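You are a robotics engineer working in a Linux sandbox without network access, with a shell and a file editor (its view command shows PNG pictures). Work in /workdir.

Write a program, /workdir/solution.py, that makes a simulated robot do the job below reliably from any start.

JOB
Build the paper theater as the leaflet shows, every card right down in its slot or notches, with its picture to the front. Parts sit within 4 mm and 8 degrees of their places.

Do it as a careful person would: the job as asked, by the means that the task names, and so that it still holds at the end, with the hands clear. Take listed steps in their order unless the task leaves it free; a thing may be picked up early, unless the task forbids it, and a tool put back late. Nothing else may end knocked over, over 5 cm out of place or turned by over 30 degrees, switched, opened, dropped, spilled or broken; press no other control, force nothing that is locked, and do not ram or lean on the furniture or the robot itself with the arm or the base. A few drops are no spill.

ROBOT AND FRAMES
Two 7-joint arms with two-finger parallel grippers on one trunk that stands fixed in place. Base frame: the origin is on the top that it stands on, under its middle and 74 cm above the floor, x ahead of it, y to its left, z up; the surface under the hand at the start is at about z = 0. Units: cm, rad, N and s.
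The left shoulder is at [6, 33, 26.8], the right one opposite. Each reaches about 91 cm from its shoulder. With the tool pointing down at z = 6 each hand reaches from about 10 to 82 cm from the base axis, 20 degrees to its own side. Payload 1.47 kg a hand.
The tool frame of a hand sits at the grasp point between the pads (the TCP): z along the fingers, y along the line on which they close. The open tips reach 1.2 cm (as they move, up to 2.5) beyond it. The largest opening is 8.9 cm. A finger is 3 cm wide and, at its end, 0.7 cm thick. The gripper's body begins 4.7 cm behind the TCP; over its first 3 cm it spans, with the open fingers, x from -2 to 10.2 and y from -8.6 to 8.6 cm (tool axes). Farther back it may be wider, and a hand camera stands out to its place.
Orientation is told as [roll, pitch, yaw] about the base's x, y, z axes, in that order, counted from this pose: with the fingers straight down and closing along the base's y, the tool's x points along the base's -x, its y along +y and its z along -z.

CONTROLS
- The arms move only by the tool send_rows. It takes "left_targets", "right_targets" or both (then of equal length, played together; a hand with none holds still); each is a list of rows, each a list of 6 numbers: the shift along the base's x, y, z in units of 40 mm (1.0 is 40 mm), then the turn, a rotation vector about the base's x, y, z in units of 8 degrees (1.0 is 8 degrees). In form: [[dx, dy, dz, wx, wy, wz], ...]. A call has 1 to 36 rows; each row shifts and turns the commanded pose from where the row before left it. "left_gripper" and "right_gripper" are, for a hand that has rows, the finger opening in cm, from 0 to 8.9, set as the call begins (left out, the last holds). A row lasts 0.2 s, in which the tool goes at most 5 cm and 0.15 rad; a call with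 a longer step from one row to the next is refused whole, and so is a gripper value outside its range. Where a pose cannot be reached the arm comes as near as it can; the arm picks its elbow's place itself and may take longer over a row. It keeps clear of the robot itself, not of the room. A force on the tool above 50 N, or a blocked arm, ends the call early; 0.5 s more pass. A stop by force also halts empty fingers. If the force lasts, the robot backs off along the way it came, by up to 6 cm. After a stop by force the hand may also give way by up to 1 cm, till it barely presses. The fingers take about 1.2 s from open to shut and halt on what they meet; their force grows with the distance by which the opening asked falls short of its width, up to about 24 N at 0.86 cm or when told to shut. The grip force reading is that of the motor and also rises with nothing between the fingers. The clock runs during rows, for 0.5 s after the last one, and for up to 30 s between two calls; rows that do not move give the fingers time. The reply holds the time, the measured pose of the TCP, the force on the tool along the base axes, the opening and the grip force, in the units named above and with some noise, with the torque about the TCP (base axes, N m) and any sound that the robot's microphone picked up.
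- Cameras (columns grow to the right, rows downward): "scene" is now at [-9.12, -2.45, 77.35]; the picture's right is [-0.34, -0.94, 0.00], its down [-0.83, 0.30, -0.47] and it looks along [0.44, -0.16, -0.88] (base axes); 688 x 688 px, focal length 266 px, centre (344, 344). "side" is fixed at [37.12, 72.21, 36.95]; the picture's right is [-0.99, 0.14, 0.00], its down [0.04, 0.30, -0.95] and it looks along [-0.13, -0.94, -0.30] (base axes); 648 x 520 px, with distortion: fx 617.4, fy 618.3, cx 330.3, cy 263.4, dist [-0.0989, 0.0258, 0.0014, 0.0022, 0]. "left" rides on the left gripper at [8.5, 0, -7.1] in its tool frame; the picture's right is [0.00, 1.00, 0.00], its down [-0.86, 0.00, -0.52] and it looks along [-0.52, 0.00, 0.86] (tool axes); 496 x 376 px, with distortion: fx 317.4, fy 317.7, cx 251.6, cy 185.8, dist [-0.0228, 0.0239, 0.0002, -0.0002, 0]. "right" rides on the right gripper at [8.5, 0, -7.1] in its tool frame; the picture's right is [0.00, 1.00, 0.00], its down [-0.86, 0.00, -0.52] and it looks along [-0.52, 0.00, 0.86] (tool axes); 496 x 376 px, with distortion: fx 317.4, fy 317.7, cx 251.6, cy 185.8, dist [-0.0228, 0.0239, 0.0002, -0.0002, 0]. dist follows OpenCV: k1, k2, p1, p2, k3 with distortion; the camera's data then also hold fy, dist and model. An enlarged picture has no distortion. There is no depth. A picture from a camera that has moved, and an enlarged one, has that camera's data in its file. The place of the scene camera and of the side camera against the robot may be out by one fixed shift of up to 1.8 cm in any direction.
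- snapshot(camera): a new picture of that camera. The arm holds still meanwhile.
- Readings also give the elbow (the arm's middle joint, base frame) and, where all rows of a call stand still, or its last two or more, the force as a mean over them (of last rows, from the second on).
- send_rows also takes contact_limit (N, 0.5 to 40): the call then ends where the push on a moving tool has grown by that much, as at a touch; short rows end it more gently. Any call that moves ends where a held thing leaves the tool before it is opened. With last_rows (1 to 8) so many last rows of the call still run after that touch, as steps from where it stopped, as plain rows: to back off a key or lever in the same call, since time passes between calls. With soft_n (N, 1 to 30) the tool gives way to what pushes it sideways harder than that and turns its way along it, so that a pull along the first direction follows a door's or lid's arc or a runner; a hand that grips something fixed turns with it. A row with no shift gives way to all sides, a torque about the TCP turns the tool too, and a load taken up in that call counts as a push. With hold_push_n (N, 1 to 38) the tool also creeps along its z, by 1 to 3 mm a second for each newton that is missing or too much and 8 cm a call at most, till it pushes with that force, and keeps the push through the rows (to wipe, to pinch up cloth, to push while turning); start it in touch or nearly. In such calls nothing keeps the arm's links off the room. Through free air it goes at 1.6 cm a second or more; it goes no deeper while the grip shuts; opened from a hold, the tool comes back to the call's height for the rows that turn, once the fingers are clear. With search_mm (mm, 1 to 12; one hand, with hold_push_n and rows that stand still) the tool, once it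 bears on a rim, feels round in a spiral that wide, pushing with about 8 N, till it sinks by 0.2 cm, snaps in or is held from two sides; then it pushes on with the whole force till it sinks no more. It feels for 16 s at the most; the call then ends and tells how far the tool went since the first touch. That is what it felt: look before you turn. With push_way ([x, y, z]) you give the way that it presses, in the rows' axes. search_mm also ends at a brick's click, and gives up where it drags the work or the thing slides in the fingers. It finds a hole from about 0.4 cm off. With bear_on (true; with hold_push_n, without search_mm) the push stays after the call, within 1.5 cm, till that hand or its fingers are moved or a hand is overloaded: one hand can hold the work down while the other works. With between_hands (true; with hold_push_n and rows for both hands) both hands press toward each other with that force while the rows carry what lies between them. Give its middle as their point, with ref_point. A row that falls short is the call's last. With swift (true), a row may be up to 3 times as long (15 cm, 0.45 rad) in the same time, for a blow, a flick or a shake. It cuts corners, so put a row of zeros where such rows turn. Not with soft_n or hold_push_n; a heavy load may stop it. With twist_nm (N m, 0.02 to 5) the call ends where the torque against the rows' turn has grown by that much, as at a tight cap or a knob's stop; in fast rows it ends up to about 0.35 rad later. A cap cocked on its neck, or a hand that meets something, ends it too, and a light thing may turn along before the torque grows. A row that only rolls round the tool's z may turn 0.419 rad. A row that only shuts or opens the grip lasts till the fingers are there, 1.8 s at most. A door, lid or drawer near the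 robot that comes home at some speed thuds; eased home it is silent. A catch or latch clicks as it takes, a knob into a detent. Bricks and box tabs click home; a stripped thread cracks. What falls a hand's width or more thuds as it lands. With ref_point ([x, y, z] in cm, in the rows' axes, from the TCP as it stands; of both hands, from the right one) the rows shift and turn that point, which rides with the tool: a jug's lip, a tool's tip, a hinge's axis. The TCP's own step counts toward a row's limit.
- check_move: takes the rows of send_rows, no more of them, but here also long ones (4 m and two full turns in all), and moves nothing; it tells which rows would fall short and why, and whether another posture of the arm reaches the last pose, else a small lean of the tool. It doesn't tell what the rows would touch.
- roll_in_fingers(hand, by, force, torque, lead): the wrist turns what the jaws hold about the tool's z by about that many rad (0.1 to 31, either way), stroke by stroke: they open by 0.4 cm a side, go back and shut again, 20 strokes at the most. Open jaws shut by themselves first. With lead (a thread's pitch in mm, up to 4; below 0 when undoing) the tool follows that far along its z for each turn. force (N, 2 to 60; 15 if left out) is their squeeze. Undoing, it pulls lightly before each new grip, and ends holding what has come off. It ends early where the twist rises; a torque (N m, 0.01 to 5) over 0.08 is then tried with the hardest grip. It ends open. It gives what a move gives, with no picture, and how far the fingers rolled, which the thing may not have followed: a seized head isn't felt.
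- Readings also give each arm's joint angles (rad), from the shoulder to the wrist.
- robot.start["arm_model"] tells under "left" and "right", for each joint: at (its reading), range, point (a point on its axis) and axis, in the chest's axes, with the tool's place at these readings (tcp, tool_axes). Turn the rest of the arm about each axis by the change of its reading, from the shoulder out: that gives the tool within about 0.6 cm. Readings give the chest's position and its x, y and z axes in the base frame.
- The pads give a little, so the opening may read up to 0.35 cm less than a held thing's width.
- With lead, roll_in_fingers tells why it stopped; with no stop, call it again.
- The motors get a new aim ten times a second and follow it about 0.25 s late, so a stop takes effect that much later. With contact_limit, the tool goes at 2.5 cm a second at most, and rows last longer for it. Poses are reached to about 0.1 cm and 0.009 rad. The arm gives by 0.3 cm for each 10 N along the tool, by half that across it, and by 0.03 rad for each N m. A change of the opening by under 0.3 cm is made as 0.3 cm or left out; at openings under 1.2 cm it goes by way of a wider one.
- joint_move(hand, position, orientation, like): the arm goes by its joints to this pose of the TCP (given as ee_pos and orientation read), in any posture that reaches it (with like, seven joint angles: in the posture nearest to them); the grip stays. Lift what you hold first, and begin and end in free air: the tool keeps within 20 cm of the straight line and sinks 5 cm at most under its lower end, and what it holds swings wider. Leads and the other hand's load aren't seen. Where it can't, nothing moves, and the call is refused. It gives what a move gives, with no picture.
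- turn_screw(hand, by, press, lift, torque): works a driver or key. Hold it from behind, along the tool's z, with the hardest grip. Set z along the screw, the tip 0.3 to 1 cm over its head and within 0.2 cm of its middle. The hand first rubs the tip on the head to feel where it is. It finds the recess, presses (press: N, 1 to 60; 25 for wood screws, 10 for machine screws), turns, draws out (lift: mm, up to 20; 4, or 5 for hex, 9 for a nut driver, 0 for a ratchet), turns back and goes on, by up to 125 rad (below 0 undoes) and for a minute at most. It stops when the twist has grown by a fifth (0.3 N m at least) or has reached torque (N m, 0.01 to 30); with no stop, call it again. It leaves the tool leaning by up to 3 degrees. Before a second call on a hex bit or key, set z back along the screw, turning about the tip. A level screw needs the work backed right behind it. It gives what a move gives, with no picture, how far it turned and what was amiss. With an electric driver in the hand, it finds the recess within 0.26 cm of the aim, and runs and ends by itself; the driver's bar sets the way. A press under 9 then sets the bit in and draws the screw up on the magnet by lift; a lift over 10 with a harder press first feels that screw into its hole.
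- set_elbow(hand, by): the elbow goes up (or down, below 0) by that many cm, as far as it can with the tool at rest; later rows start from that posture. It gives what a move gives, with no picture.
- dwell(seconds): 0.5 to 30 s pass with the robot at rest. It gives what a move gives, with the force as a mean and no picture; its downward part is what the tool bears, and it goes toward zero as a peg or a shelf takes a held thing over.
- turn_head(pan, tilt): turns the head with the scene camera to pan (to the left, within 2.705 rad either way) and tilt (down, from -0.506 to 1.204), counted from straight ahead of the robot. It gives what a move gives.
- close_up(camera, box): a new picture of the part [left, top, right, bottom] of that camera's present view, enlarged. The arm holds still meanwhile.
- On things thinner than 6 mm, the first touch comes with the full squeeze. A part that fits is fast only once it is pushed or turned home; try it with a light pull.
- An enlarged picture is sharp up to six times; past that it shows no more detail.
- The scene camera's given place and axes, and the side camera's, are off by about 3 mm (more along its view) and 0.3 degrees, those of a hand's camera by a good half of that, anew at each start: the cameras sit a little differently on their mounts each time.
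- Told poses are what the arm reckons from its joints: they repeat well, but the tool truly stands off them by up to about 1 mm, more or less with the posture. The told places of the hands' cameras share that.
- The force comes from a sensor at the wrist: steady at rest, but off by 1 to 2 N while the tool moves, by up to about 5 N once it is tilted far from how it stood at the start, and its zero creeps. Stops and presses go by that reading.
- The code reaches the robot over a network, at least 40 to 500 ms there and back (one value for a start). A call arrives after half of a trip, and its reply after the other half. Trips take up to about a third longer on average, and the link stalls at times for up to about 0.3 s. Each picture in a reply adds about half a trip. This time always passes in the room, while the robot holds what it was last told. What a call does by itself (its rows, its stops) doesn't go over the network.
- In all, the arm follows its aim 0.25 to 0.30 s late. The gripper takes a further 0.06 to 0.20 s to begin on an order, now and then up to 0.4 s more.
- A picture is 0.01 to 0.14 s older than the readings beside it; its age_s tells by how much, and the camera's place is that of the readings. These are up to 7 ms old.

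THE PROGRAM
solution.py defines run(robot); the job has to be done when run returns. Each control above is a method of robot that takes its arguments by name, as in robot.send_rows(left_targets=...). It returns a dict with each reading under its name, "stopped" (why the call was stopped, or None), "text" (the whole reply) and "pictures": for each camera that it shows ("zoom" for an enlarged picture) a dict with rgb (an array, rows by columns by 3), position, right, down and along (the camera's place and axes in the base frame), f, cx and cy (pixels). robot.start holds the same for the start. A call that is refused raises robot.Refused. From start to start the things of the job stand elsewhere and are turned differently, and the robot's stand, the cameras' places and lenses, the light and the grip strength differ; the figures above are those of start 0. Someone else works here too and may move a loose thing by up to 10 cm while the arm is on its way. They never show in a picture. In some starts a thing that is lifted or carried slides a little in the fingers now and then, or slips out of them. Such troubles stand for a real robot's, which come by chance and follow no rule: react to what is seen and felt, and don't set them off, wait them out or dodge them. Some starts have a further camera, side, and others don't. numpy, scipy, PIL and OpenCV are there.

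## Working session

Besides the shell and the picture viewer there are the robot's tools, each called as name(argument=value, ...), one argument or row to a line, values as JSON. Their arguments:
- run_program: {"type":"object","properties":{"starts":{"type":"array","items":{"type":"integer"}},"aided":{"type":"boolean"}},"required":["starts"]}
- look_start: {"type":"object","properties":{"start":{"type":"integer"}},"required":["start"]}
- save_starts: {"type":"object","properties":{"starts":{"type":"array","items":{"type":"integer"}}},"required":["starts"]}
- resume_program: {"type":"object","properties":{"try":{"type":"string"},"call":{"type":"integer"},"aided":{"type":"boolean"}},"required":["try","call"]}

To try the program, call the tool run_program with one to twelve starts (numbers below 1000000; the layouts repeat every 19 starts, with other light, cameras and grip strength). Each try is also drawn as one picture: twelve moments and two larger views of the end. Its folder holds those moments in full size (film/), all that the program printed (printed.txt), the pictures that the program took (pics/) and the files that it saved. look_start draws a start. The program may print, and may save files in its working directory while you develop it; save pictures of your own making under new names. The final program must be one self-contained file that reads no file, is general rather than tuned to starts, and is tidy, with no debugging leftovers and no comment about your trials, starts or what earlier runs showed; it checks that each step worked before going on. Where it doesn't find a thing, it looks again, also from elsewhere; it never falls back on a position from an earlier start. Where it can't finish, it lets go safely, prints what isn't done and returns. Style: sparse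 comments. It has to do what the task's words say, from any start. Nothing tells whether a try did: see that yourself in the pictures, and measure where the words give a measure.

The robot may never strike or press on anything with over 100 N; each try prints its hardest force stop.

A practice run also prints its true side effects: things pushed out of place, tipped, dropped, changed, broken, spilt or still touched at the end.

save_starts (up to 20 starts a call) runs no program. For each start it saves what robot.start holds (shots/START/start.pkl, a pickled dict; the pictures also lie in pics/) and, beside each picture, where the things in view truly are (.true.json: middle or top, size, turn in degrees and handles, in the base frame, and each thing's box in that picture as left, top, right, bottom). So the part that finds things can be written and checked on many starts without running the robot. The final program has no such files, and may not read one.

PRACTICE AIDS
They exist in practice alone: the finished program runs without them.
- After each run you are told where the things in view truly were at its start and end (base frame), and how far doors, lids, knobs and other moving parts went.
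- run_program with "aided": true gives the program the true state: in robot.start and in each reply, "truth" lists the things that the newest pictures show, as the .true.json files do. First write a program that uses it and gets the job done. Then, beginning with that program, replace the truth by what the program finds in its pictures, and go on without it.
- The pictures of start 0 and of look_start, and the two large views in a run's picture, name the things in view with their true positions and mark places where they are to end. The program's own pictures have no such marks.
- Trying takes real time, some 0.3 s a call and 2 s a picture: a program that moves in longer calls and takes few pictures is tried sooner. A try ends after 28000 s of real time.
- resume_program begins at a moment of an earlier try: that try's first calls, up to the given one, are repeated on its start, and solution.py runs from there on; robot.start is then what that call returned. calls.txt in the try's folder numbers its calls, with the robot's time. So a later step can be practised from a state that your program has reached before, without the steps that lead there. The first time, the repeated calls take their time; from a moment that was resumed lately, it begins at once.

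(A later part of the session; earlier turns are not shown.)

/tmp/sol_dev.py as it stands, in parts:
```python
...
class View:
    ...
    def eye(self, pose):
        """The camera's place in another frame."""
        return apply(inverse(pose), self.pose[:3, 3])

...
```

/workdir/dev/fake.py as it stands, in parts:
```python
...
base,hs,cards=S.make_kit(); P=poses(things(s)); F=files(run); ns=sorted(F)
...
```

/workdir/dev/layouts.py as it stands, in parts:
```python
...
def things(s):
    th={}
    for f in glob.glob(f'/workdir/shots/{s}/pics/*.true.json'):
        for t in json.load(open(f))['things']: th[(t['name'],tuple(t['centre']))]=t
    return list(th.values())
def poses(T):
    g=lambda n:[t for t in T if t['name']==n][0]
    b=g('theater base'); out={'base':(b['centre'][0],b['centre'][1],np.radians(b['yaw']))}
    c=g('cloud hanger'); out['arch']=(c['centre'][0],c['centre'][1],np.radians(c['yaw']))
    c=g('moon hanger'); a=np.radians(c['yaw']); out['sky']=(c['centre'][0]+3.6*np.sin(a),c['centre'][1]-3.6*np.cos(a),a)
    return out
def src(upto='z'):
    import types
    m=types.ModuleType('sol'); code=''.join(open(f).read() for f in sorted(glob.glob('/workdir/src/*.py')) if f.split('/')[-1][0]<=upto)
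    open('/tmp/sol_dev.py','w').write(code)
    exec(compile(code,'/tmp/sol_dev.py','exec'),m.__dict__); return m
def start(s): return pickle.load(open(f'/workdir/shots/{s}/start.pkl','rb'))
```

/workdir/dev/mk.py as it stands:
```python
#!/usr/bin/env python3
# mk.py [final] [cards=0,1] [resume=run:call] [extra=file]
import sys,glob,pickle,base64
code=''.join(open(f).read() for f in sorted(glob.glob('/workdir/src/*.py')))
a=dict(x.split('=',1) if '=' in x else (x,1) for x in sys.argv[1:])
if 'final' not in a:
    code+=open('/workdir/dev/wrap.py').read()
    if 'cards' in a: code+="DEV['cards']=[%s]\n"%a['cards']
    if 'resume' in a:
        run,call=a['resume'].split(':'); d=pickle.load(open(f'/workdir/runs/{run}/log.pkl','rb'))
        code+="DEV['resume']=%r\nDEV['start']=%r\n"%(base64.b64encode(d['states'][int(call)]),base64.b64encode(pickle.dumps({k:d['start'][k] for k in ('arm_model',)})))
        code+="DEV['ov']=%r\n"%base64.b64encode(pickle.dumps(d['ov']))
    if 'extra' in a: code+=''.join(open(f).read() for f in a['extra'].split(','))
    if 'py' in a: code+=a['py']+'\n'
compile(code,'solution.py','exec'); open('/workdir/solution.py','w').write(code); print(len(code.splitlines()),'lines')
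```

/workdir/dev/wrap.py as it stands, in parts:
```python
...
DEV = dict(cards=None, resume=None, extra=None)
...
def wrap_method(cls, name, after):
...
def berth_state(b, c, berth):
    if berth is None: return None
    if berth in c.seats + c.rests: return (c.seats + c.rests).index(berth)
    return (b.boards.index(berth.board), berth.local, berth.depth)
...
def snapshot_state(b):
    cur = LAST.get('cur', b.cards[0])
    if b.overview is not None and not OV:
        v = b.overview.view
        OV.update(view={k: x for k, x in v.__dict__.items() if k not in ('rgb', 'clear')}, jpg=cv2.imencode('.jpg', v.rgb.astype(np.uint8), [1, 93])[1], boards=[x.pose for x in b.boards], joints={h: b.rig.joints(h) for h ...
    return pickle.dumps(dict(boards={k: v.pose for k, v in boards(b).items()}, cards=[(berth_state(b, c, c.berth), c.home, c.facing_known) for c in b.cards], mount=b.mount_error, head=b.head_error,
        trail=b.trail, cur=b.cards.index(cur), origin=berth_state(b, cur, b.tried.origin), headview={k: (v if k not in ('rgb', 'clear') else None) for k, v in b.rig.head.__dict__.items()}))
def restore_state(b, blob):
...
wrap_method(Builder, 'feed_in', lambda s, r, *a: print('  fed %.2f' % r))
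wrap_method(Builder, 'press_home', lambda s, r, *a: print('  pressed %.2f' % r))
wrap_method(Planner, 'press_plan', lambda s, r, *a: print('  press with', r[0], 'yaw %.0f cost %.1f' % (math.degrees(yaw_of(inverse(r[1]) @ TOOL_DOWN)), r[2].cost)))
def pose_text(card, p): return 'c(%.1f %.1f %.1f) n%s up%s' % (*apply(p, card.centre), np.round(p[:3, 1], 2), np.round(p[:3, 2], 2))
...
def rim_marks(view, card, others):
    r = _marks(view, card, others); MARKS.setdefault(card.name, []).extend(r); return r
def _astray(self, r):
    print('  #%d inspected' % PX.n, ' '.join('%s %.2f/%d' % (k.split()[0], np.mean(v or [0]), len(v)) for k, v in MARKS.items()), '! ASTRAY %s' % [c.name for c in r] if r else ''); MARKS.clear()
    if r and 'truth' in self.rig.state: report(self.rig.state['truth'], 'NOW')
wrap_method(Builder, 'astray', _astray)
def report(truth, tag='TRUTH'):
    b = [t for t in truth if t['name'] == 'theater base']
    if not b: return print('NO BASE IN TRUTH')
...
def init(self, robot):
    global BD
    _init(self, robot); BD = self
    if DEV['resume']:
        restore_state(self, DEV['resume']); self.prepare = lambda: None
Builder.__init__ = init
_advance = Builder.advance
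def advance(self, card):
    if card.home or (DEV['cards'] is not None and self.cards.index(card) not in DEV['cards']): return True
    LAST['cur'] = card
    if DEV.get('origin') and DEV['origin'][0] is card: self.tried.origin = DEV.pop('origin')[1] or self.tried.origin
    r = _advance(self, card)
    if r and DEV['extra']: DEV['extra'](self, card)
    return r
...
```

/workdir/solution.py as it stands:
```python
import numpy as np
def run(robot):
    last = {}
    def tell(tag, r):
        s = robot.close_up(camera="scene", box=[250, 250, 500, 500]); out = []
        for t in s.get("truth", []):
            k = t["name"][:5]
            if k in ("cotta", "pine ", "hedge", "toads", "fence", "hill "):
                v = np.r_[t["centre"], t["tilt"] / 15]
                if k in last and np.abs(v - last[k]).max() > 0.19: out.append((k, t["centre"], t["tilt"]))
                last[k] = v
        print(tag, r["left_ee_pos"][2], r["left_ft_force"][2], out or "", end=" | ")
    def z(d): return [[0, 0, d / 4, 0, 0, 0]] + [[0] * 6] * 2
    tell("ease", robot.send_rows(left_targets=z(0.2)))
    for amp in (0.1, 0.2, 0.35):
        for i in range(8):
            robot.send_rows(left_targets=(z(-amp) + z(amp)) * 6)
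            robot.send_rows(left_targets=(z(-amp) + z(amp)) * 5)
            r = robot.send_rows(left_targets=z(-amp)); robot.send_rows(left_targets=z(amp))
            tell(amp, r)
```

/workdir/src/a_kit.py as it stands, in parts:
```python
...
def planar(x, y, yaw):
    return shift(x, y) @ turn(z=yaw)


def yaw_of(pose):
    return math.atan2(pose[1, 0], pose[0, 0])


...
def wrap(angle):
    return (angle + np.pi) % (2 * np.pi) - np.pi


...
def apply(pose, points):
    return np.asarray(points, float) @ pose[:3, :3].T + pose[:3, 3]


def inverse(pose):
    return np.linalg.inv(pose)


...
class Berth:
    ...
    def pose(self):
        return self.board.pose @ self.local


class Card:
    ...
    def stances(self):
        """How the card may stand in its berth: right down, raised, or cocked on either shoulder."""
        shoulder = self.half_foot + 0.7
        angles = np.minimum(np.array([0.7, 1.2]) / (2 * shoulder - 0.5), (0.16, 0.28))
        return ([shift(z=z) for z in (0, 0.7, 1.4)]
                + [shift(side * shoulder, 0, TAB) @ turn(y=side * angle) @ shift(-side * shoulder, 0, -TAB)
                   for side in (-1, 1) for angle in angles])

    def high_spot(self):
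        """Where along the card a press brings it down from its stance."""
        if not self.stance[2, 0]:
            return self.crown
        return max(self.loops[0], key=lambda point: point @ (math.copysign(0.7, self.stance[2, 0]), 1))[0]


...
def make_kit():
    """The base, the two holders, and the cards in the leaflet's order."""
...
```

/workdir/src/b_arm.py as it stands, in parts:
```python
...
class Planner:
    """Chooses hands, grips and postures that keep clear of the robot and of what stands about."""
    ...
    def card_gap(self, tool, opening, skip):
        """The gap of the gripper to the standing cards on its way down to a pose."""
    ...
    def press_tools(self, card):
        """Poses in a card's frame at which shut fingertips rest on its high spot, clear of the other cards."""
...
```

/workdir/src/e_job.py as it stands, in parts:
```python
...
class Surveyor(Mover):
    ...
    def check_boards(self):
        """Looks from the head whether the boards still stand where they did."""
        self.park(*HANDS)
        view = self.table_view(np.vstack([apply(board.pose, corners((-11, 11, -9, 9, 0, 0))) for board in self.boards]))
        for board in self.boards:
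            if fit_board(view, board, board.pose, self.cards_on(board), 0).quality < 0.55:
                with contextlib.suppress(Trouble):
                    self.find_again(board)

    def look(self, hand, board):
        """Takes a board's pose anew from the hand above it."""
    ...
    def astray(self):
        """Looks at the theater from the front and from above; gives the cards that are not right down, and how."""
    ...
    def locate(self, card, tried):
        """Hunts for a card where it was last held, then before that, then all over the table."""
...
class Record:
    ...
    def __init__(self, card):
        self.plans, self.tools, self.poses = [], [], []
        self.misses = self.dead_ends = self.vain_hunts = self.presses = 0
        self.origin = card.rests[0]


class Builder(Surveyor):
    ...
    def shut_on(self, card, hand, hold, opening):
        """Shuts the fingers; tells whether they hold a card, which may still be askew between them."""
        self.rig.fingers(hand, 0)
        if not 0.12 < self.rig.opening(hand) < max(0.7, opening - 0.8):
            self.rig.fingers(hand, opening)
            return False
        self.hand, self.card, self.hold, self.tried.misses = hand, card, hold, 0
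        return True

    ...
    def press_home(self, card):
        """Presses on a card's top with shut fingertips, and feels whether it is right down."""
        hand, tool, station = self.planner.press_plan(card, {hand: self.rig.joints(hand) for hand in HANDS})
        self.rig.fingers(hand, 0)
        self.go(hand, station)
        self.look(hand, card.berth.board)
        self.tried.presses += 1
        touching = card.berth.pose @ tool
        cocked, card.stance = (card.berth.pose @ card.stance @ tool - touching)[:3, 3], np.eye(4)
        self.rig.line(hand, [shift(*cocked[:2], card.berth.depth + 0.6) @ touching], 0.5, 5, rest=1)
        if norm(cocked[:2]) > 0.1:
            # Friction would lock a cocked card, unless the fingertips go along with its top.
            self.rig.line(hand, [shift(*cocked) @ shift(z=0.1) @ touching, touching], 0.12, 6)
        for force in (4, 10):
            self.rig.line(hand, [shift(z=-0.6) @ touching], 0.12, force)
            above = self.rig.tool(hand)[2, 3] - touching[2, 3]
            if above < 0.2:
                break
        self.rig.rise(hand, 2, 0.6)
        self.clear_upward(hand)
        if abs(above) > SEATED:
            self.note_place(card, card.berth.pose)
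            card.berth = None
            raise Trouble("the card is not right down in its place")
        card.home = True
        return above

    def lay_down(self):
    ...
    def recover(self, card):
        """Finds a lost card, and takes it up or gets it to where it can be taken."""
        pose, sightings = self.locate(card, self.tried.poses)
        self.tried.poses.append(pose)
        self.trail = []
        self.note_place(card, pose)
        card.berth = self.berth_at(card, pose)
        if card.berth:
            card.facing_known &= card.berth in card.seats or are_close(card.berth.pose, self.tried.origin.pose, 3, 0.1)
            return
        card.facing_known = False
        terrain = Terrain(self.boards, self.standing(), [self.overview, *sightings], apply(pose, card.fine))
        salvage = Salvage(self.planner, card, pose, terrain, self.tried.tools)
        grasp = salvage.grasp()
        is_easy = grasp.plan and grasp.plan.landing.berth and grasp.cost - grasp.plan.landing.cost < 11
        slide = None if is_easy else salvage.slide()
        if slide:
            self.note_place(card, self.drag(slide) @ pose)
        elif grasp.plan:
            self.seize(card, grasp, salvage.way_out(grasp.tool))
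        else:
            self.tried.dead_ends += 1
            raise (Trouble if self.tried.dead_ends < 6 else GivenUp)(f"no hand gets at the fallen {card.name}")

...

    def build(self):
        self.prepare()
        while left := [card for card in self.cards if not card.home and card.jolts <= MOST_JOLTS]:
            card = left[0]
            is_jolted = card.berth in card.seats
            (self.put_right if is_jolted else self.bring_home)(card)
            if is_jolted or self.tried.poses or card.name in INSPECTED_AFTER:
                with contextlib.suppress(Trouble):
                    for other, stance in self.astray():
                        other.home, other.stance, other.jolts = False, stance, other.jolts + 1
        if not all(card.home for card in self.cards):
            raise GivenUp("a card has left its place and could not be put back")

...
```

```bash
cd /workdir; cat > /tmp/e1.py <<'EOF'
import sys; sys.path.insert(0,'dev'); from ed import *
sub('e_job.py',"self.locate(card, self.tried.poses)","self.locate(card, self.tried)")
sub('e_job.py',"""        self.misses = self.dead_ends = self.vain_hunts = self.presses = 0
""","""        self.misses = self.dead_ends = self.vain_hunts = 0
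        self.presses = max(card.jolts - 1, 0)
""")
sub('e_job.py',"""        touching = card.berth.pose @ tool
        cocked, card.stance = (card.berth.pose @ card.stance @ tool - touching)[:3, 3], np.eye(4)
""","""        touching, tip = card.berth.pose @ tool, apply(tool, (0, 0, TIP))
        cocked, card.stance = card.berth.pose[:3, :3] @ (apply(card.stance, tip) - tip), np.eye(4)
""")
sub('e_job.py',"""        card.home = True
        return above
""","""        card.home = True
""")
sub('e_job.py',"""        self.hand, self.card, self.hold, self.tried.misses = hand, card, hold, 0
""","""        self.hand, self.card, self.hold = hand, card, hold
        self.tried.misses, card.stance = 0, np.eye(4)
""")
sub('e_job.py',"""                with contextlib.suppress(Trouble):
                    for other, stance in self.astray():
                        other.home, other.stance, other.jolts = False, stance, other.jolts + 1
""","""                self.inspect()
""")
sub('e_job.py',"""    def build(self):
""","""    def inspect(self):
        with contextlib.suppress(Trouble):
            for card, stance in self.astray():
                card.home, card.stance, card.jolts = False, stance, card.jolts + 1

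    def build(self):
""")
W='/workdir/dev/wrap.py'
sub(W,"lambda s, r, *a: print('  pressed %.2f' % r))","lambda s, r, *a: print('  pressed'))")
sub(W,"'yaw %.0f cost %.1f' % (math.degrees(yaw_of(inverse(r[1]) @ TOOL_DOWN)), r[2].cost)))","'yaw %.0f lean %.0f tip %s cost %.1f' % (math.degrees(yaw_of(r[1] @ TOOL_DOWN)), math.degrees(math.asin(-r[1][0, 2])), np.round(apply(r[1], (0, 0, TIP)), 2), r[2].cost)))")
sub(W,"MARKS.setdefault(card.name, []).extend(r); return r","MARKS.setdefault(card.name, []).append(r); return r\ndef mark_text(v):\n    a, n = sum(v); s = a / (n + 5); return '%.2f%+.2f/%d' % (s[0], s[0] - s[1:].max(), n[0])")
sub(W,"' '.join('%s %.2f/%d' % (k.split()[0], np.mean(v or [0]), len(v)) for k, v in MARKS.items()), '! ASTRAY %s' % [c.name for c in r] if r else '')","'views %d' % max(map(len, MARKS.values()), default=0), ' '.join('%s %s' % (k.split()[0], mark_text(v)) for k, v in MARKS.items()), '! ASTRAY %s' % [(c.name, round(s[2, 0], 2), round(s[2, 3], 2)) for c, s in r] if r else '')")
sub(W,"        restore_state(self, DEV['resume']); self.prepare = lambda: None\n","        restore_state(self, DEV['resume']); self.prepare = self.inspect if DEV.get('inspect') else lambda: None\n    for i, c in enumerate(self.cards):\n        if DEV['cards'] is not None and i not in DEV['cards']: c.jolts = 99\n")
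sub(W,"    if card.home or (DEV['cards'] is not None and self.cards.index(card) not in DEV['cards']): return True\n","")
sub(W,"origin=berth_state(b, cur, b.tried.origin)","origin=berth_state(b, cur, b.tried.origin if b.tried else None)")
sub(W,"wrap_method(Builder, 'astray', _astray)\n","wrap_method(Builder, 'astray', _astray)\nwrap_method(Builder, 'take_down', lambda s, r, c: print('  taken down', c.name))\n")
EOF
python3 /tmp/e1.py && python3 dev/mk.py final && cat dev/ul.py | head -60; cat dev/fake.py; cat dev/t_cock4.py; cat dev/x_drop.py
```

```text
2557 lines
# helpers for unaided runs (no log.pkl)
import sys,glob,os,json,cv2,numpy as np
sys.path.insert(0,'/workdir/dev')
from layouts import *
np.set_printoptions(precision=3,suppress=True,linewidth=220)
def files(run): return {int(os.path.basename(f).split('_')[0]):f for f in sorted(glob.glob('/workdir/runs/%s/pics/*.png'%run),key=lambda f:int(os.path.basename(f).split('_')[0])) if not os.path.basename(f).startswith('000')}
def view(S,f): return S.View(dict(json.load(open(f[:-3]+'json')),rgb=cv2.imread(f)[:,:,::-1].copy()))
def tool_of(S,v):
    m=np.eye(4); m[:3]=np.column_stack([(0,1,0),(-0.856,0,-0.517),(-0.517,0,0.856),(8.5,0,-7.1)]); return v.pose@np.linalg.inv(m)
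def crop(S,v,card,poses,size=380,label=''):
    c=v.project(S.apply(poses[0],card.centre)); r=int(5/v.pixel(poses[0]))+4; k=size/(2*r)
    M=np.array([[k,0,size/2-k*c[0]],[0,k,size/2-k*c[1]]]); im=cv2.warpAffine(v.rgb[:,:,::-1],M,(size,size),flags=cv2.INTER_CUBIC); im=np.clip(im*150/np.percentile(im,90),0,255).astype(np.uint8)
    for p,col in zip(poses,[(0,255,0),(255,0,255),(255,255,0)]):
        y=np.copysign(.15,v.eye(p)[1]); px=v.project(S.apply(p,S.upright(card.loops[0],y)))*k+M[:,2]; cv2.polylines(im,[np.round(px*8).astype(np.int32)],True,col,1,cv2.LINE_AA,3)
    cv2.putText(im,label,(3,16),0,0.5,(0,0,255),2); return im
def sheet(ims,cols,out='/tmp/m.png'):
    ims=ims+[np.zeros_like(ims[0])]*(-len(ims)%cols); cv2.imwrite(out,np.vstack([np.hstack(ims[i:i+cols]) for i in range(0,len(ims),cols)]))
# fake.py RUN start basex basey baseyaw call:ncards ...   (rebuilds log.pkl for an unaided run)
import sys; sys.path.insert(0,'/workdir/dev')
from ul import *
S=src(); run,s=sys.argv[1:3]; end=S.planar(float(sys.argv[3]),float(sys.argv[4]),np.radians(float(sys.argv[5])))
base,hs,cards=S.make_kit(); P=poses(things(s)); F=files(run); ns=sorted(F)
base.pose=S.planar(*P['base']); hs[0].pose=S.planar(*P['sky']); hs[1].pose=S.planar(*P['arch']); mount={}; head={}
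for hand in S.HANDS:
    k=[n for n in ns if hand in F[n]][:4]; vs=[view(S,F[n]) for n in k]; vs=[v.behind(S.hand_solids(tool_of(S,v),8.8,14)) for v in vs]
    mount[hand],fit=S.camera_fix(vs,base,base.pose); base.pose=fit.pose
    v=view(S,F[ns[ns.index(k[-1])+1]]); f=S.fit_board(v,base,base.pose,[],3)
    for _ in range(3): f=S.refine(v,f.pose,S.board_edges(base,v.eye(f.pose)),S.WOOD,(1,1,1,1e-3,1e-3,0.01))
    head[hand]=base.pose@S.inverse(f.pose); print(hand,fit[1:],f[1:],mount[hand][:3,3],head[hand][:3,3])
z=ns[ns.index(k[-1])+4]; print('overview',F[z]); v=view(S,F[z]); v.pose=head['left']@v.pose
ov=dict(view={k:x for k,x in v.__dict__.items() if k not in('rgb','clear')},jpg=cv2.imencode('.jpg',v.rgb.astype(np.uint8),[1,93])[1],boards=[x.pose for x in (base,*hs)],joints={h:S.PARKED for h in S.HANDS})
hv=view(S,F[ns[0]]); states={}
for a in sys.argv[6:]:
    call,n=map(int,a.split(':'))
    states[call]=pickle.dumps(dict(boards=dict(base=end,sky=hs[0].pose,arch=hs[1].pose),cards=[(0,True,True) if i<n else (len(c.seats),False,True) for i,c in enumerate(cards)],mount=mount,head=head,trail=[],cur=min(n,11),origin=None,headview={k:(x if k not in('rgb','clear') else None) for k,x in hv.__dict__.items()}))
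pickle.dump(dict(log=[],states=states,ov=ov,fits=[],start={k:x for k,x in start(s).items() if k!='pictures'}),open('runs/%s/log.pkl'%run,'wb'))
import sys; sys.path.insert(0,'/workdir/dev')
from t_cock import *
T={}
for d in sorted(sum((glob.glob('runs/'+g) for g in sys.argv[1:]),[])):
    run=d.split('/')[-1]; G={}
    for v,f,name in logged(run):
        k=len(f[5])
        if k in(7,10,12) and f[7][1]>0.65 and [n for n,_ in f[5]]==[c.name for c in cards[:k]] and v.clear[330,250]: G.setdefault(k,[]).append((v,S.levelled(f[7][0]),f[1]))
    for k,vs in G.items():
        vs=[x for x in vs if x[2]>vs[-1][2]-5]; out={}
        for v,pose,name in vs:
            base.pose=pose; cs=cards[:k]
            for c in cs: c.berth=c.seats[0]
            for c in cs: out[c]=out.get(c,0)+S.rim_marks(v,c,[o for o in cs if o is not c])
        for c,(s,n) in out.items():
            sc=100*s/(n+5)
            if n[0]>12: T.setdefault((k,cards.index(c),c.name),[]).append((sc[0],sc[0]-max(sc[3:]),sc[0]-max(sc[1:3]),int(run.split('start')[1]),n[0]))
for k in sorted(T):
    a=np.array(T[k]); print(k[0],'%-12s'%k[2],len(a),'n%d'%a[:,4].min(),'seat min %2.0f (%d) med %2.0f'%(a[:,0].min(),a[a[:,0].argmin(),3],np.median(a[:,0])),' vs cocked %3.0f (%d) med %3.0f'%(a[:,1].min(),a[a[:,1].argmin(),3],np.median(a[:,1])),' vs raised %3.0f (%d) med %3.0f'%(a[:,2].min(),a[a[:,2].argmin(),3],np.median(a[:,2])))

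RNG = np.random.default_rng()
def let_slip(b, toward=None):
    h = b.hand; row = np.zeros(6)
    if toward is not None:
        way = toward[:3, 3] - b.rig.tool(h)[:3, 3]; row[:3] = way / max(norm(way), 8) * RNG.uniform(1, 3.5) / 4
    b.rig.rows(h, [row] * 3, **{h + '_gripper': 0.62}); b.rig.aim[h] = b.rig.tool(h)
    b.rig.rows(h, [np.zeros(6)] * 3); b.rig.fingers(h, 0)
    b.check_grip()
def maybe_drop(b, stage, posture=None):
    if b.card is None or DROPS.get(b.card.name, (None,))[0] != stage: return
    _, f = DROPS.pop(b.card.name); h = b.hand; print('  HARNESS drop', stage, '%.2f' % f)
    if stage == 'lift':
        lowest = b.planner.gaps(h, b.rig.joints(h)[None], b.load(h))[2][0]
        b.rig.rise(h, (CRUISE - lowest) * (0.45 + 0.55 * f)); return let_slip(b)
    q = b.rig.joints(h); arm = b.planner.arms[h]
    _travel(b, h, q + f * (posture - q)); let_slip(b, arm.tool_poses((q + min(f + 0.2, 1) * (posture - q))[None])[0])
_travel, _clear = Builder.travel, Builder.clear_upward
def travel(self, hand, posture):
    if self.load(hand) is not None:
        maybe_drop(self, 'show' if any(np.allclose(s.posture, posture) for s in self.planner.show_stations(hand, self.load(hand))) else 'base', posture)
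    return _travel(self, hand, posture)
def clear_upward(self, hand):
    if self.load(hand) is not None: maybe_drop(self, 'lift')
    return _clear(self, hand)
Builder.travel, Builder.clear_upward = travel, clear_upward
NAMES = [c.name for c in make_kit()[2]]
def random_drops(names, p=(0.4, 0.3, 0.3)): return {n: (RNG.choice(['lift', 'show', 'base'], p=p), RNG.uniform(0, 1)) for n in names}
DROPS = {}
```

```bash
cd /workdir; cat src/d_rig.py; sed -n 1,70p src/c_vision2.py
```

```text
# ---------------------------------------------------------------- the robot's controls

ROW_UNIT = np.repeat([4, deg(8)], 3)
ROW_GRAIN = np.repeat([0.01, 0.002], 3)


class Rig:
    """The robot's controls and readings in terms of poses."""

    def __init__(self, robot):
        self.robot = robot
        self.state = dict(robot.start)
        self.aim = {hand: self.tool(hand) for hand in HANDS}
        self.head = None

    def call(self, control, **arguments):
        try:
            reply = getattr(self.robot, control)(**arguments)
        except self.robot.Refused as refusal:
            raise Trouble(f"{control} was refused: {refusal}") from refusal
        self.state.update(reply)
        return reply

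    def tool(self, hand):
        pose = shift(*self.state[f"{hand}_ee_pos"])
        pose[:3, :3] = Rotation.from_euler("xyz", self.state[f"{hand}_orientation"]).as_matrix()
        return pose @ TOOL_DOWN

    def joints(self, hand):
        return np.array(self.state[f"{hand}_joint angles"])

    def opening(self, hand):
        return self.state[f"{hand}_opening"]

    def rows(self, hand, rows, **options):
        """Sends rows; tells whether all of them were played."""
        options = {name: value for name, value in options.items() if value is not None}
        for first in range(0, len(rows), 36):
            options[f"{hand}_targets"] = np.asarray(rows[first:first + 36], float).tolist()
            if self.call("send_rows", **options)["stopped"]:
                return False
        return True

    def steps(self, hand, poses, pace):
        """Rows that go straight from pose to pose, so many cm each, and the poses that they pass."""
        rows, passed = [], [self.aim[hand]]
        for end in poses:
            start = passed[-1]
            way, twist = end[:3, 3] - start[:3, 3], rotvec(end @ inverse(start))
            count = max(1, math.ceil(norm(way) / pace), math.ceil(norm(twist) / min(0.12, 0.06 * pace)))
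            path = np.round(np.linspace(0, np.r_[way, twist], count + 1) / ROW_GRAIN) * ROW_GRAIN
            rows.extend(np.diff(path, axis=0) / ROW_UNIT)
            passed += [shift(*start[:3, 3]) @ nudge(move) @ shift(*-start[:3, 3]) @ start for move in path[1:]]
        return rows, passed

    def settle(self, hand, aim):
        """Notes where the arm now aims, which its readings show only roughly; tells whether it is there."""
        there = are_close(aim, self.tool(hand), 0.6, 0.025)
        self.aim[hand] = aim if there else self.tool(hand)
        return there

    def line(self, hand, poses, pace=2.5, limit=None, rest=0):
        """Goes through poses; tells whether it got through without a touch."""
        rows, passed = self.steps(hand, poses, pace)
        if not self.rows(hand, rows + [np.zeros(6)] * rest, contact_limit=limit):
            tool = self.tool(hand)
            nearest = min(passed, key=lambda pose: norm((pose - tool)[:3, 3]) + 20 * norm(rotvec(inverse(pose) @ tool)))
            self.settle(hand, shift(z=tool[2, 3] - nearest[2, 3]) @ nearest)
            return False
        if not self.settle(hand, passed[-1]):
            raise OutOfReach(f"the {hand} arm fell short")
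        return True

    def wipe(self, hand, poses, bear_down):
        """From a touch, goes level through poses, bearing down by the arm's own give or else just clear."""
        up, limit = (-0.4, 24) if bear_down else (0.07, 4)
        self.rows(hand, [np.r_[0, 0, up / 2, 0, 0, 0] / ROW_UNIT] * 2)
        for _ in range(5):
            self.aim[hand] = start = self.tool(hand)
            ahead = shift(z=start[2, 3] - poses[0, 2, 3]) @ poses[norm((poses[:-1] - start)[:, :2, 3]).argmin() + 1:]
            through = self.rows(hand, self.steps(hand, ahead, 0.5)[0], contact_limit=limit)
            if through or are_close(start, self.tool(hand), 0.3, 1):
                break
        self.aim[hand] = self.tool(hand)

    def rise(self, hand, by, pace=2.5, aside=(0, 0)):
        """Lifts the tool as far as it will go."""
        with contextlib.suppress(OutOfReach):
            self.line(hand, [shift(*aside, by) @ self.aim[hand]], pace)

    def fingers(self, hand, opening):
        self.rows(hand, [np.zeros(6)] * 3, **{f"{hand}_gripper": opening})

    def pause(self, hand):
        self.rows(hand, [np.zeros(6)])

    def swing(self, hand, pose, posture):
        """Goes by the joints; tells whether it got there unhindered."""
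        angles = Rotation.from_matrix((pose @ TOOL_DOWN)[:3, :3]).as_euler("xyz")
        reply = self.call("joint_move", hand=hand, position=pose[:3, 3].tolist(), orientation=angles.tolist(),
                          like=posture.tolist())
        return self.settle(hand, pose) and not reply["stopped"]

    def felt_a_drop(self):
        return "left the tool" in (self.state.get("stopped") or "")

    def snapshot(self, camera):
        return View(self.call("snapshot", camera=camera)["pictures"][camera])

    def face_the_table(self):
        self.call("turn_head", pan=0.0, tilt=1.0)
        self.head = self.snapshot("scene")

    def close_up(self, points):
        """An enlarged scene picture that takes in some points."""
        pixels = self.head.project(points)
        size = np.array(self.head.rgb.shape[1::-1])
        half = np.clip(np.ptp(pixels, axis=0).max() / 2, size.min() / 12, size.min() / 2)
        middle = np.clip((pixels.min(0) + pixels.max(0)) / 2, half, size - half)
        box = np.round(np.r_[middle - half, middle + half]).astype(int).tolist()
        return View(self.call("close_up", camera="scene", box=box)["pictures"]["zoom"])


# ---------------------------------------------------------------- finding a fallen card

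SLOT_KIND, HIDING_KIND = 4, 5
CELL = 0.35
IN_PLANE = np.array([1, 0.1, 1, 0.1, 1, 0.1])
GRID = np.array([144, 144, 60])
PLAY = (-0.2, 0, 0.2)


def sight_lines(view):
    """Unit vectors along every second pixel's line of sight."""
    rows, columns = np.mgrid[:view.rgb.shape[0]:2, :view.rgb.shape[1]:2]
    flat = (np.stack([columns, rows], -1) - view.centre) / view.focal
    flat = cv2.undistortPoints(flat.reshape(-1, 1, 2), np.eye(3), np.array(view.lens, float)).reshape(flat.shape)
    lines = np.insert(flat, 2, 1, axis=-1) @ view.pose[:3, :3].T
    return (lines / norm(lines)[..., None]).astype(np.float32)


def over_slots(board, local, half_width):
    return np.any([(np.abs(local[..., 0] - u) < half + half_width - MOUTH) & (np.abs(local[..., 1] - v) < half_width)
                   for u, v, half in board.slots], 0)


def known_hits(eye, lines, boards, cards, spheres):
    """For the table (kind 0), each board (1 to 3) and all else that is known: how far lines of sight go to it."""
    yield 0, -eye[2] / np.minimum(lines[..., 2], -1e-3)
    for kind, board in enumerate(boards, 1):
        local, origin = lines @ board.pose[:3, :3] + 1e-9, apply(inverse(board.pose), eye)
        box = np.array([(-board.half_size[0], -board.half_size[1], 0), (*board.half_size, board.top)])
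        ends = (box - origin)[:, None, None] / local
        near, far = ends.min(0).max(-1), ends.max(0).min(-1)
        reach = np.where(near < far, near, np.inf)
        yield kind, reach
        yield SLOT_KIND, np.where(over_slots(board, origin + near[..., None] * local, MOUTH), reach - 0.01, np.inf)
    for card in cards:
        local, origin = lines @ card.berth.pose[:3, :3] + 1e-9, apply(inverse(card.berth.pose), eye)
        widened = cv2.dilate(np.pad(card.mask, 5), np.ones((5, 5)))
        for side in np.linspace(-1, 1, 5) * (0.25 + 0.02 * card.height):
            reach = (side - origin[1]) / local[..., 1]
            pixels = ((origin + reach[..., None] * local)[..., ::2] * 10 + (105, 5)).astype(np.float32)
            hit = cv2.remap(widened, pixels, None, cv2.INTER_NEAREST) & (reach > 0)
            yield HIDING_KIND, np.where(hit, reach, np.inf)
    for *centre, radius in spheres[norm(spheres[:, :3] - eye) > spheres[:, 3] + 3]:
        along = lines @ (centre - eye)
        inside = radius ** 2 + along ** 2 - norm(centre - eye) ** 2
        yield HIDING_KIND, np.where((inside > 0) & (along > 0), along - np.sqrt(np.abs(inside)), np.inf)


def rim_marks(view, card, others):
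    """For each stance of a card: how much of its pale top rim shows, and how much of it is in sight."""
    pose, eye = card.berth.pose, view.pose[:3, 3]
    rim = Edges(*map(upright, outline_samples(card.loops[:1], 0.2, 0.05)))
    rim = chosen(rim, rim.points[:, 2] > max(0.45 * card.height, 3))
    points = np.array([apply(pose @ shift(play) @ stance, rim.points) for stance in card.stances() for play in PLAY])
    distance = norm(points - eye)
    hits = known_hits(eye, (points - eye) / distance[..., None], [], others, MAST_SPHERES)
    in_sight = (np.min([reach for _, reach in hits], 0) > distance) & (facing(rim, view.eye(pose)) > 0.25)
    span = 9 + (round(0.5 * card.height) if card.berth.is_slot else 4)
    colours, clear = view.sample(points.reshape(-1, 1, 3) + np.arange(-span, span + 1)[:, None] * 0.05 * pose[:3, 1])
    in_sight = (in_sight.ravel() & clear.all(1)).reshape(-1, len(PLAY), len(rim.points), 1)
    pale = gaussian_filter1d(np.log(colours @ PALE + 15), 1.5).reshape(*in_sight.shape[:3], -1)
    ridge = np.tanh(short_of(np.maximum(pale[..., :-12], pale[..., 12:]), pale[..., 6:-6]) / 0.3)
    return np.array([(ridge * in_sight).sum(2).max((1, 2)), in_sight.sum(2).max((1, 2))])


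class Sighting:
    """A view compared with the known scene, at half its resolution."""
```

```bash
cd /workdir; export OMP_NUM_THREADS=1; cat dev/layouts.py | head -40; cat > dev/t_press.py <<'EOF'
import sys; sys.path.insert(0,'/workdir/dev')
from ul import *
import time
S=src()
base,hs,cards=S.make_kit(); P=poses(things('92')) ; base.pose=S.planar(*P['base']); hs[0].pose=S.planar(*P['sky']); hs[1].pose=S.planar(*P['arch'])
pl=S.Planner(start('92'),base,cards)
for k in (7,10,11,12):
    for i,c in enumerate(cards): c.berth=c.seats[0] if i<k else c.rests[0]
    for c in cards[:k]:
        out=[]
        for st in c.stances()[:1]+c.stances()[4::2]:
            c.stance=st; t=list(pl.press_tools(c))
            gaps=[pl.card_gap(c.berth.pose@x[1],0,c) for x in t]
            out.append('u%.1f n%d gap%.2f'%(c.high_spot(),len(t),max(gaps,default=-1)))
        c.stance=np.eye(4)
        print(k,'%-12s'%c.name,' | '.join(out))
EOF
time python3 dev/t_press.py
```

```text
import sys,json,glob,pickle,numpy as np
def things(s):
    th={}
    for f in glob.glob(f'/workdir/shots/{s}/pics/*.true.json'):
        for t in json.load(open(f))['things']: th[(t['name'],tuple(t['centre']))]=t
    return list(th.values())
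def poses(T):
    g=lambda n:[t for t in T if t['name']==n][0]
    b=g('theater base'); out={'base':(b['centre'][0],b['centre'][1],np.radians(b['yaw']))}
    c=g('cloud hanger'); out['arch']=(c['centre'][0],c['centre'][1],np.radians(c['yaw']))
    c=g('moon hanger'); a=np.radians(c['yaw']); out['sky']=(c['centre'][0]+3.6*np.sin(a),c['centre'][1]-3.6*np.cos(a),a)
    return out
def src(upto='z'):
    import types
    m=types.ModuleType('sol'); code=''.join(open(f).read() for f in sorted(glob.glob('/workdir/src/*.py')) if f.split('/')[-1][0]<=upto)
    open('/tmp/sol_dev.py','w').write(code)
    exec(compile(code,'/tmp/sol_dev.py','exec'),m.__dict__); return m
def start(s): return pickle.load(open(f'/workdir/shots/{s}/start.pkl','rb'))
7 night sky    u0.0 n28 gap6.88 | u9.5 n28 gap7.81 | u-9.5 n28 gap7.14
7 hill         u2.2 n6 gap0.53 | u8.8 n12 gap0.70 | u-8.8 n12 gap0.70
7 pine tree    u0.0 n24 gap3.10 | u0.0 n24 gap3.10 | u0.0 n24 gap3.10
7 cottage      u1.2 n14 gap0.85 | u1.5 n14 gap0.85 | u-1.9 n14 gap0.70
7 hedgehog     u0.3 n26 gap1.40 | u2.2 n28 gap0.97 | u-3.6 n18 gap0.79
7 toadstool    u0.0 n28 gap1.03 | u1.2 n28 gap1.52 | u-1.2 n28 gap0.86
7 fence        u0.0 n21 gap0.85 | u7.5 n23 gap0.85 | u-7.5 n19 gap2.47
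10 night sky    u0.0 n28 gap6.30 | u9.5 n10 gap0.76 | u-9.5 n10 gap0.76
10 hill         u2.2 n4 gap0.40 | u8.8 n0 gap-1.00 | u-8.8 n0 gap-1.00
10 pine tree    u0.0 n13 gap1.76 | u0.0 n13 gap1.76 | u0.0 n13 gap1.76
10 cottage      u1.2 n4 gap0.77 | u1.5 n4 gap0.79 | u-1.9 n6 gap0.70
10 hedgehog     u0.3 n4 gap1.07 | u2.2 n4 gap0.70 | u-3.6 n0 gap-1.00
10 toadstool    u0.0 n2 gap0.70 | u1.2 n1 gap0.12 | u-1.2 n2 gap0.70
10 fence        u0.0 n0 gap-1.00 | u7.5 n0 gap-1.00 | u-7.5 n0 gap-1.00
10 stage arch   u0.0 n28 gap6.30 | u9.5 n10 gap0.76 | u-9.5 n10 gap0.76
10 left rail    u0.0 n28 gap4.91 | u7.5 n28 gap1.64 | u-7.5 n28 gap1.64
10 right rail   u0.0 n28 gap4.91 | u7.5 n28 gap1.64 | u-7.5 n28 gap1.64
11 night sky    u0.0 n28 gap2.05 | u9.5 n10 gap0.76 | u-9.5 n10 gap0.76
11 hill         u2.2 n0 gap-1.00 | u8.8 n0 gap-1.00 | u-8.8 n0 gap-1.00
11 pine tree    u0.0 n0 gap-1.00 | u0.0 n0 gap-1.00 | u0.0 n0 gap-1.00
11 cottage      u1.2 n0 gap-1.00 | u1.5 n0 gap-1.00 | u-1.9 n0 gap-1.00
11 hedgehog     u0.3 n3 gap0.38 | u2.2 n2 gap0.25 | u-3.6 n0 gap-1.00
11 toadstool    u0.0 n0 gap-1.00 | u1.2 n0 gap-1.00 | u-1.2 n0 gap-1.00
11 fence        u0.0 n0 gap-1.00 | u7.5 n0 gap-1.00 | u-7.5 n0 gap-1.00
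11 stage arch   u0.0 n28 gap5.30 | u9.5 n10 gap0.76 | u-9.5 n10 gap0.76
11 left rail    u0.0 n28 gap1.68 | u7.5 n28 gap1.64 | u-7.5 n28 gap1.64
11 right rail   u0.0 n28 gap1.68 | u7.5 n28 gap1.64 | u-7.5 n28 gap1.64
11 moon hanger  u0.0 n28 gap3.15 | u9.5 n28 gap1.02 | u-9.5 n28 gap1.02
12 night sky    u0.0 n28 gap2.05 | u9.5 n10 gap0.76 | u-9.5 n10 gap0.76
12 hill         u2.2 n0 gap-1.00 | u8.8 n0 gap-1.00 | u-8.8 n0 gap-1.00
12 pine tree    u0.0 n0 gap-1.00 | u0.0 n0 gap-1.00 | u0.0 n0 gap-1.00
12 cottage      u1.2 n0 gap-1.00 | u1.5 n0 gap-1.00 | u-1.9 n0 gap-1.00
12 hedgehog     u0.3 n0 gap-1.00 | u2.2 n0 gap-1.00 | u-3.6 n0 gap-1.00
12 toadstool    u0.0 n0 gap-1.00 | u1.2 n0 gap-1.00 | u-1.2 n0 gap-1.00
12 fence        u0.0 n0 gap-1.00 | u7.5 n0 gap-1.00 | u-7.5 n0 gap-1.00
12 stage arch   u0.0 n28 gap2.05 | u9.5 n10 gap0.76 | u-9.5 n10 gap0.76
12 left rail    u0.0 n28 gap0.97 | u7.5 n28 gap1.64 | u-7.5 n28 gap1.64
12 right rail   u0.0 n28 gap0.97 | u7.5 n28 gap1.64 | u-7.5 n28 gap1.64
12 moon hanger  u0.0 n28 gap3.15 | u9.5 n28 gap1.02 | u-9.5 n28 gap1.02
12 cloud hanger u0.0 n28 gap3.15 | u9.5 n28 gap1.02 | u-9.5 n28 gap1.02
real	3m0.561s
user	2m27.241s
sys	0m33.271s
```

```bash
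cd /workdir; python3 dev/mk.py resume=047_start92:381 "py=DEV['inspect']=1" && tail -c 200 solution.py; ls runs | tail -20
```

```text
2751 lines
AAAAAAAAAAAAAAPA/lHSUYmWMBmpvaW50c5R9lCiMBGxlZnSUaAZoCUsAhZRoC4eUUpQoSwFLB4WUaBOJQzgAAAAAAAD0v5qZmZmZmeG/AAAAAAAAAAAzMzMzMzP/PwAAAAAAAAAA16NwPQrX+z8AAAAAAAAAAJR0lGKMBXJpZ2h0lGhSdXUu'
DEV['inspect']=1
047_start93
047_start94
047_start95
047_start96
047_start97
047_start98
047_start99
048_start92
049_start92
050_start92
051_start92
052_start92
053_start92
054_start101
055_start92
056_start92
057_start92
058_start92
059_start92
061_start92
```

resume_program(
  try="047_start92",
  call=381,
  aided=true,
)

```text
start 92: the program ran to its end; ended at 1067 s after 157 calls; force stops 0; side effects: none; picture: runs/062_start92/film.png
truly, at the start (base frame, cm): theater base middle [27.5, -7.1, 1.1], turned -176.0 degrees; night sky card middle [43.4, -30.4, 7.5], turned -81.0 degrees; hill card middle [30.6, 22.1, 4.3], turned -103.0 degrees; pine tree card middle [36.8, -36.7, 5.2], turned -81.0 degrees; cottage card middle [22.7, 19.8, 4.4], turned -103.0 degrees; hedgehog card middle [35.3, -27.3, 3.2], turned -81.0 degrees; toadstool card middle [24.7, 28.6, 3.6], turned -103.0 degrees; fence card middle [28.9, -32.7, 2.4], turned -81.0 degrees; stage arch middle [34.4, 21.3, 7.5], turned -103.0 degrees; notched rail middle [20.1, 24.5, 2.2], turned -103.0 degrees; notched rail middle [32.5, -32.1, 2.2], turned -81.0 degrees; moon hanger middle [39.6, -31.0, 4.0], turned -81.0 degrees; cloud hanger middle [27.1, 22.9, 3.3], turned -103.0 degrees; card holder middle [27.1, 22.9, 0.9], turned -103.0 degrees; mini mister middle [38.3, 43.5, 4.1], turned -90.0 degrees; leaflet middle [61.4, -9.3, 13.3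], turned -89.0 degrees
truly, at the end (base frame, cm): theater base middle [27.6, -7.1, 1.1], turned -176.0 degrees; night sky card middle [28.1, -13.1, 7.7], turned -176.0 degrees; hill card middle [27.9, -10.7, 4.5], turned -176.0 degrees; pine tree card middle [32.3, -7.9, 5.4], turned -176.0 degrees; cottage card middle [24.3, -8.5, 4.6], turned -176.0 degrees; hedgehog card middle [28.8, -5.8, 3.4], turned -175.0 degrees; toadstool card middle [21.9, -6.3, 3.8], turned -176.0 degrees; fence card middle [27.4, -3.5, 2.6], turned -175.0 degrees; stage arch middle [27.2, -1.1, 7.7], turned -176.0 degrees; notched rail middle [35.6, -6.5, 14.2], turned -86.0 degrees; notched rail middle [19.7, -7.7, 14.2], turned -86.0 degrees; moon hanger middle [27.9, -9.5, 12.8], turned -176.0 degrees; cloud hanger middle [27.5, -4.7, 13.5], turned -176.0 degrees; dauber cap middle [24.3, 57.5, 1.0], turned 90.0 degrees; dauber cap middle [24.3, 50.5, 1.0], turned 90.0 degrees; heart page middle [13.8, -75.3, 1.5], turned -88.0 degrees
TRUTH bad=0: night -0.05 0.02 0.00 y-0 t0 | hill -0.03 0.01 END t1067 calls 157 pics 40 cpu 22
```

```bash
cd /workdir; cut -c1-330 runs/062_start92/log.txt
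```

```text
  #19 inspected views 5 night 0.60+0.16/380 hill 0.82+0.13/175 pine 0.56+0.02/84 cottage 0.28-0.34/80 hedgehog 0.61+0.04/68 toadstool 0.31-0.01/31 fence 0.32+0.07/224 stage 0.73+0.02/387 left 0.72+0.15/213 right 0.78+0.17/232 moon 0.69+0.35/479 cloud 0.79+0.42/454 ! ASTRAY [('cottage', np.float64(-0.15), np.float64(0.41))]
NOW bad=1: night -0.07 0.02 0.00 y-0 t0 | hill -0.04 0.01 0.05 y-0 t0 | pine -0.03 -0.07 0.05 y-0 t0 | BAD cottage 0.50 0.03 0.35 y-0 t9 | hedgehog -0.09 -0.01 0.00 y1 t0 | toadstool 0.03 -0.00 -0.04 y-0 t1 | fence -0.06 -0.01 0.05 y1 t0 | stage -0.03 -0.01 0.00 y-0 t0 | left -0.02 -0.03 0.00 y-0 t3 | right -0.08 0.04 0.00 y-0 t
== cloud hanger #19 t808 right cost 0.1 lean 0 u -0.0
  #22 look (27.72 -7.11 -176.12°) q0.97 n280 reach 0 d(0.01 0.07 -0.21°)
  #24 look (27.71 -7.12 -176.06°) q0.84 n220 reach 0 d(0.01 0.01 0.06°)
  #31 show q0.79 d [0.014 0.092] 0.32° raw [0.24 0.11]
  #34 look (27.11 22.90 -102.90°) q1.00 n289 reach 0 d(0.00 0.01 0.10°)
  #36 look (27.12 22.81 -102.90°) q0.93 n263 reach 0 d(0.08 0.03 -0.00°)
    #37 line ok   z1.68 err [ 0.06 -0.    0.02] [ 3. -6. -0.] F [-0.7, -0.1, 0.3] 0.23 3.5
    #38 line ok   z0.54 err [-0.05  0.02  0.34] [-2. -1.  2.] F [-1.0, -1.5, 5.3] 0.23 8
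  fed 0.04
  taken down cloud hanger
== moon hanger #41 t854 right cost 0.0 lean 0 u -0.0
  #44 look (27.70 -7.11 -175.85°) q0.99 n228 reach 0 d(0.02 -0.01 0.21°)
  #46 look (27.73 -7.09 -175.87°) q0.87 n199 reach 0 d(-0.04 -0.01 -0.02°)
  #53 show q0.89 d [0.026 0.024] 0.17° raw [0.24 0.01]
  #56 look (36.03 -31.59 -81.02°) q0.97 n292 reach 0 d(0.03 -0.02 -0.02°)
  #58 look (36.00 -31.56 -81.04°) q0.87 n243 reach 0 d(-0.04 -0.03 -0.02°)
    #59 line STOP z0.53 err [-0.02 -0.04  0.33] [-0.  5.  3.] F [-0.2, 0.0, 0.3] 0.23 8
  fed 0.03
  taken down moon hanger
  press with right yaw -90 lean -12 tip [-1.9   0.    6.92] cost 0.0
  #65 look (27.62 -7.11 -175.71°) q1.00 n201 reach 0 d(0.11 0.01 0.15°)
    #67 line ok   z10.02 err [ 0.02 -0.05 -0.01] [ 2. -0.  2.] F [-0.3, 0.2, 1.2] 0.0 6
    #68 line STOP z9.98 err [-0.02  0.08 -0.56] [ 2. -0.  2.] F [-0.1, 0.0, 0.1] 0.0 4
  pressed
  #91 inspected views 5 night 0.64+0.21/381 hill 0.89+0.22/352 pine 0.47+0.02/151 cottage 0.58+0.24/140 hedgehog 0.67+0.02/95 toadstool 0.35-0.02/56 fence 0.32+0.07/222 stage 0.76+0.08/387 left 0.71+0.14/241 right 0.76+0.16/251 
== moon hanger #91 t950 right cost 0.0 lean 0 u -0.0
  #94 look (36.04 -31.60 -81.06°) q1.00 n291 reach 0 d(0.05 0.04 -0.02°)
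  #96 look (36.02 -31.57 -81.03°) q0.87 n244 reach 0 d(-0.04 -0.02 0.03°)
  #103 show q0.87 d [-0.067 -0.041] 0.63° raw [ 0.13 -0.05]
  #106 look (27.68 -7.10 -175.72°) q0.98 n163 reach 0 d(-0.00 0.04 -0.01°)
  #108 look (27.67 -7.10 -175.78°) q0.90 n112 reach 0 d(0.01 0.00 -0.06°)
    #109 line ok   z9.34 err [-0.09 -0.1   0.34] [-7.  6.  2.] F [-0.9, 0.2, 5.6] 0.23 8
  fed 0.04
== cloud hanger #112 t993 right cost 0.3 lean 0 u -0.0
  #115 look (27.14 22.89 -102.93°) q1.00 n295 reach 0 d(-0.08 0.00 -0.03°)
  #117 look (27.15 22.84 -102.95°) q1.00 n249 reach 0 d(0.04 0.02 -0.02°)
  #124 show q0.81 d [-0.019 -0.009] 0.28° raw [ 0.23 -0.03]
  #127 look (27.65 -7.13 -175.80°) q0.97 n227 reach 0 d(0.02 0.02 -0.02°)
  #129 look (27.64 -7.13 -175.82°) q0.89 n161 reach 0 d(0.01 0.00 -0.02°)
    #130 line ok   z10.64 err [-0.09 -0.06  0.34] [-4.  5.  2.] F [-1.8, 0.3, 6.1] 0.23 8
  fed 0.04
  #154 inspected views 5 night 0.61+0.18/381 hill 0.82+0.17/175 pine 0.58+0.01/85 cottage 0.61+0.25/80 hedgehog 0.62+0.04/69 toadstool 0.30-0.02/31 fence 0.31+0.09/223 stage 0.75+0.08/384 left 0.74+0.15/212 right 0.78+0.19/228 moon 0.69+0.36/478 cloud 0.79+0.44/453 
TRUTH bad=0: night -0.05 0.02 0.00 y-0 t0 | hill -0.03 0.01 0.05 y-0 t0 | pine -0.03 -0.05 0.05 y-0 t0 | cottage -0.00 -0.05 0.05 y-0 t0 | hedgehog -0.09 -0.01 0.00 y1 t0 | toadstool 0.02 -0.02 -0.04 y-0 t1 | fence -0.07 -0.00 0.05 y1 t0 | stage -0.05 -0.01 0.00 y-0 t0 | left -0.02 -0.00 0.00 y-0 t0 | right -0.08 0.01 0.00 y-0 t
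END t1067 calls 157 pics 40 cpu 22
```

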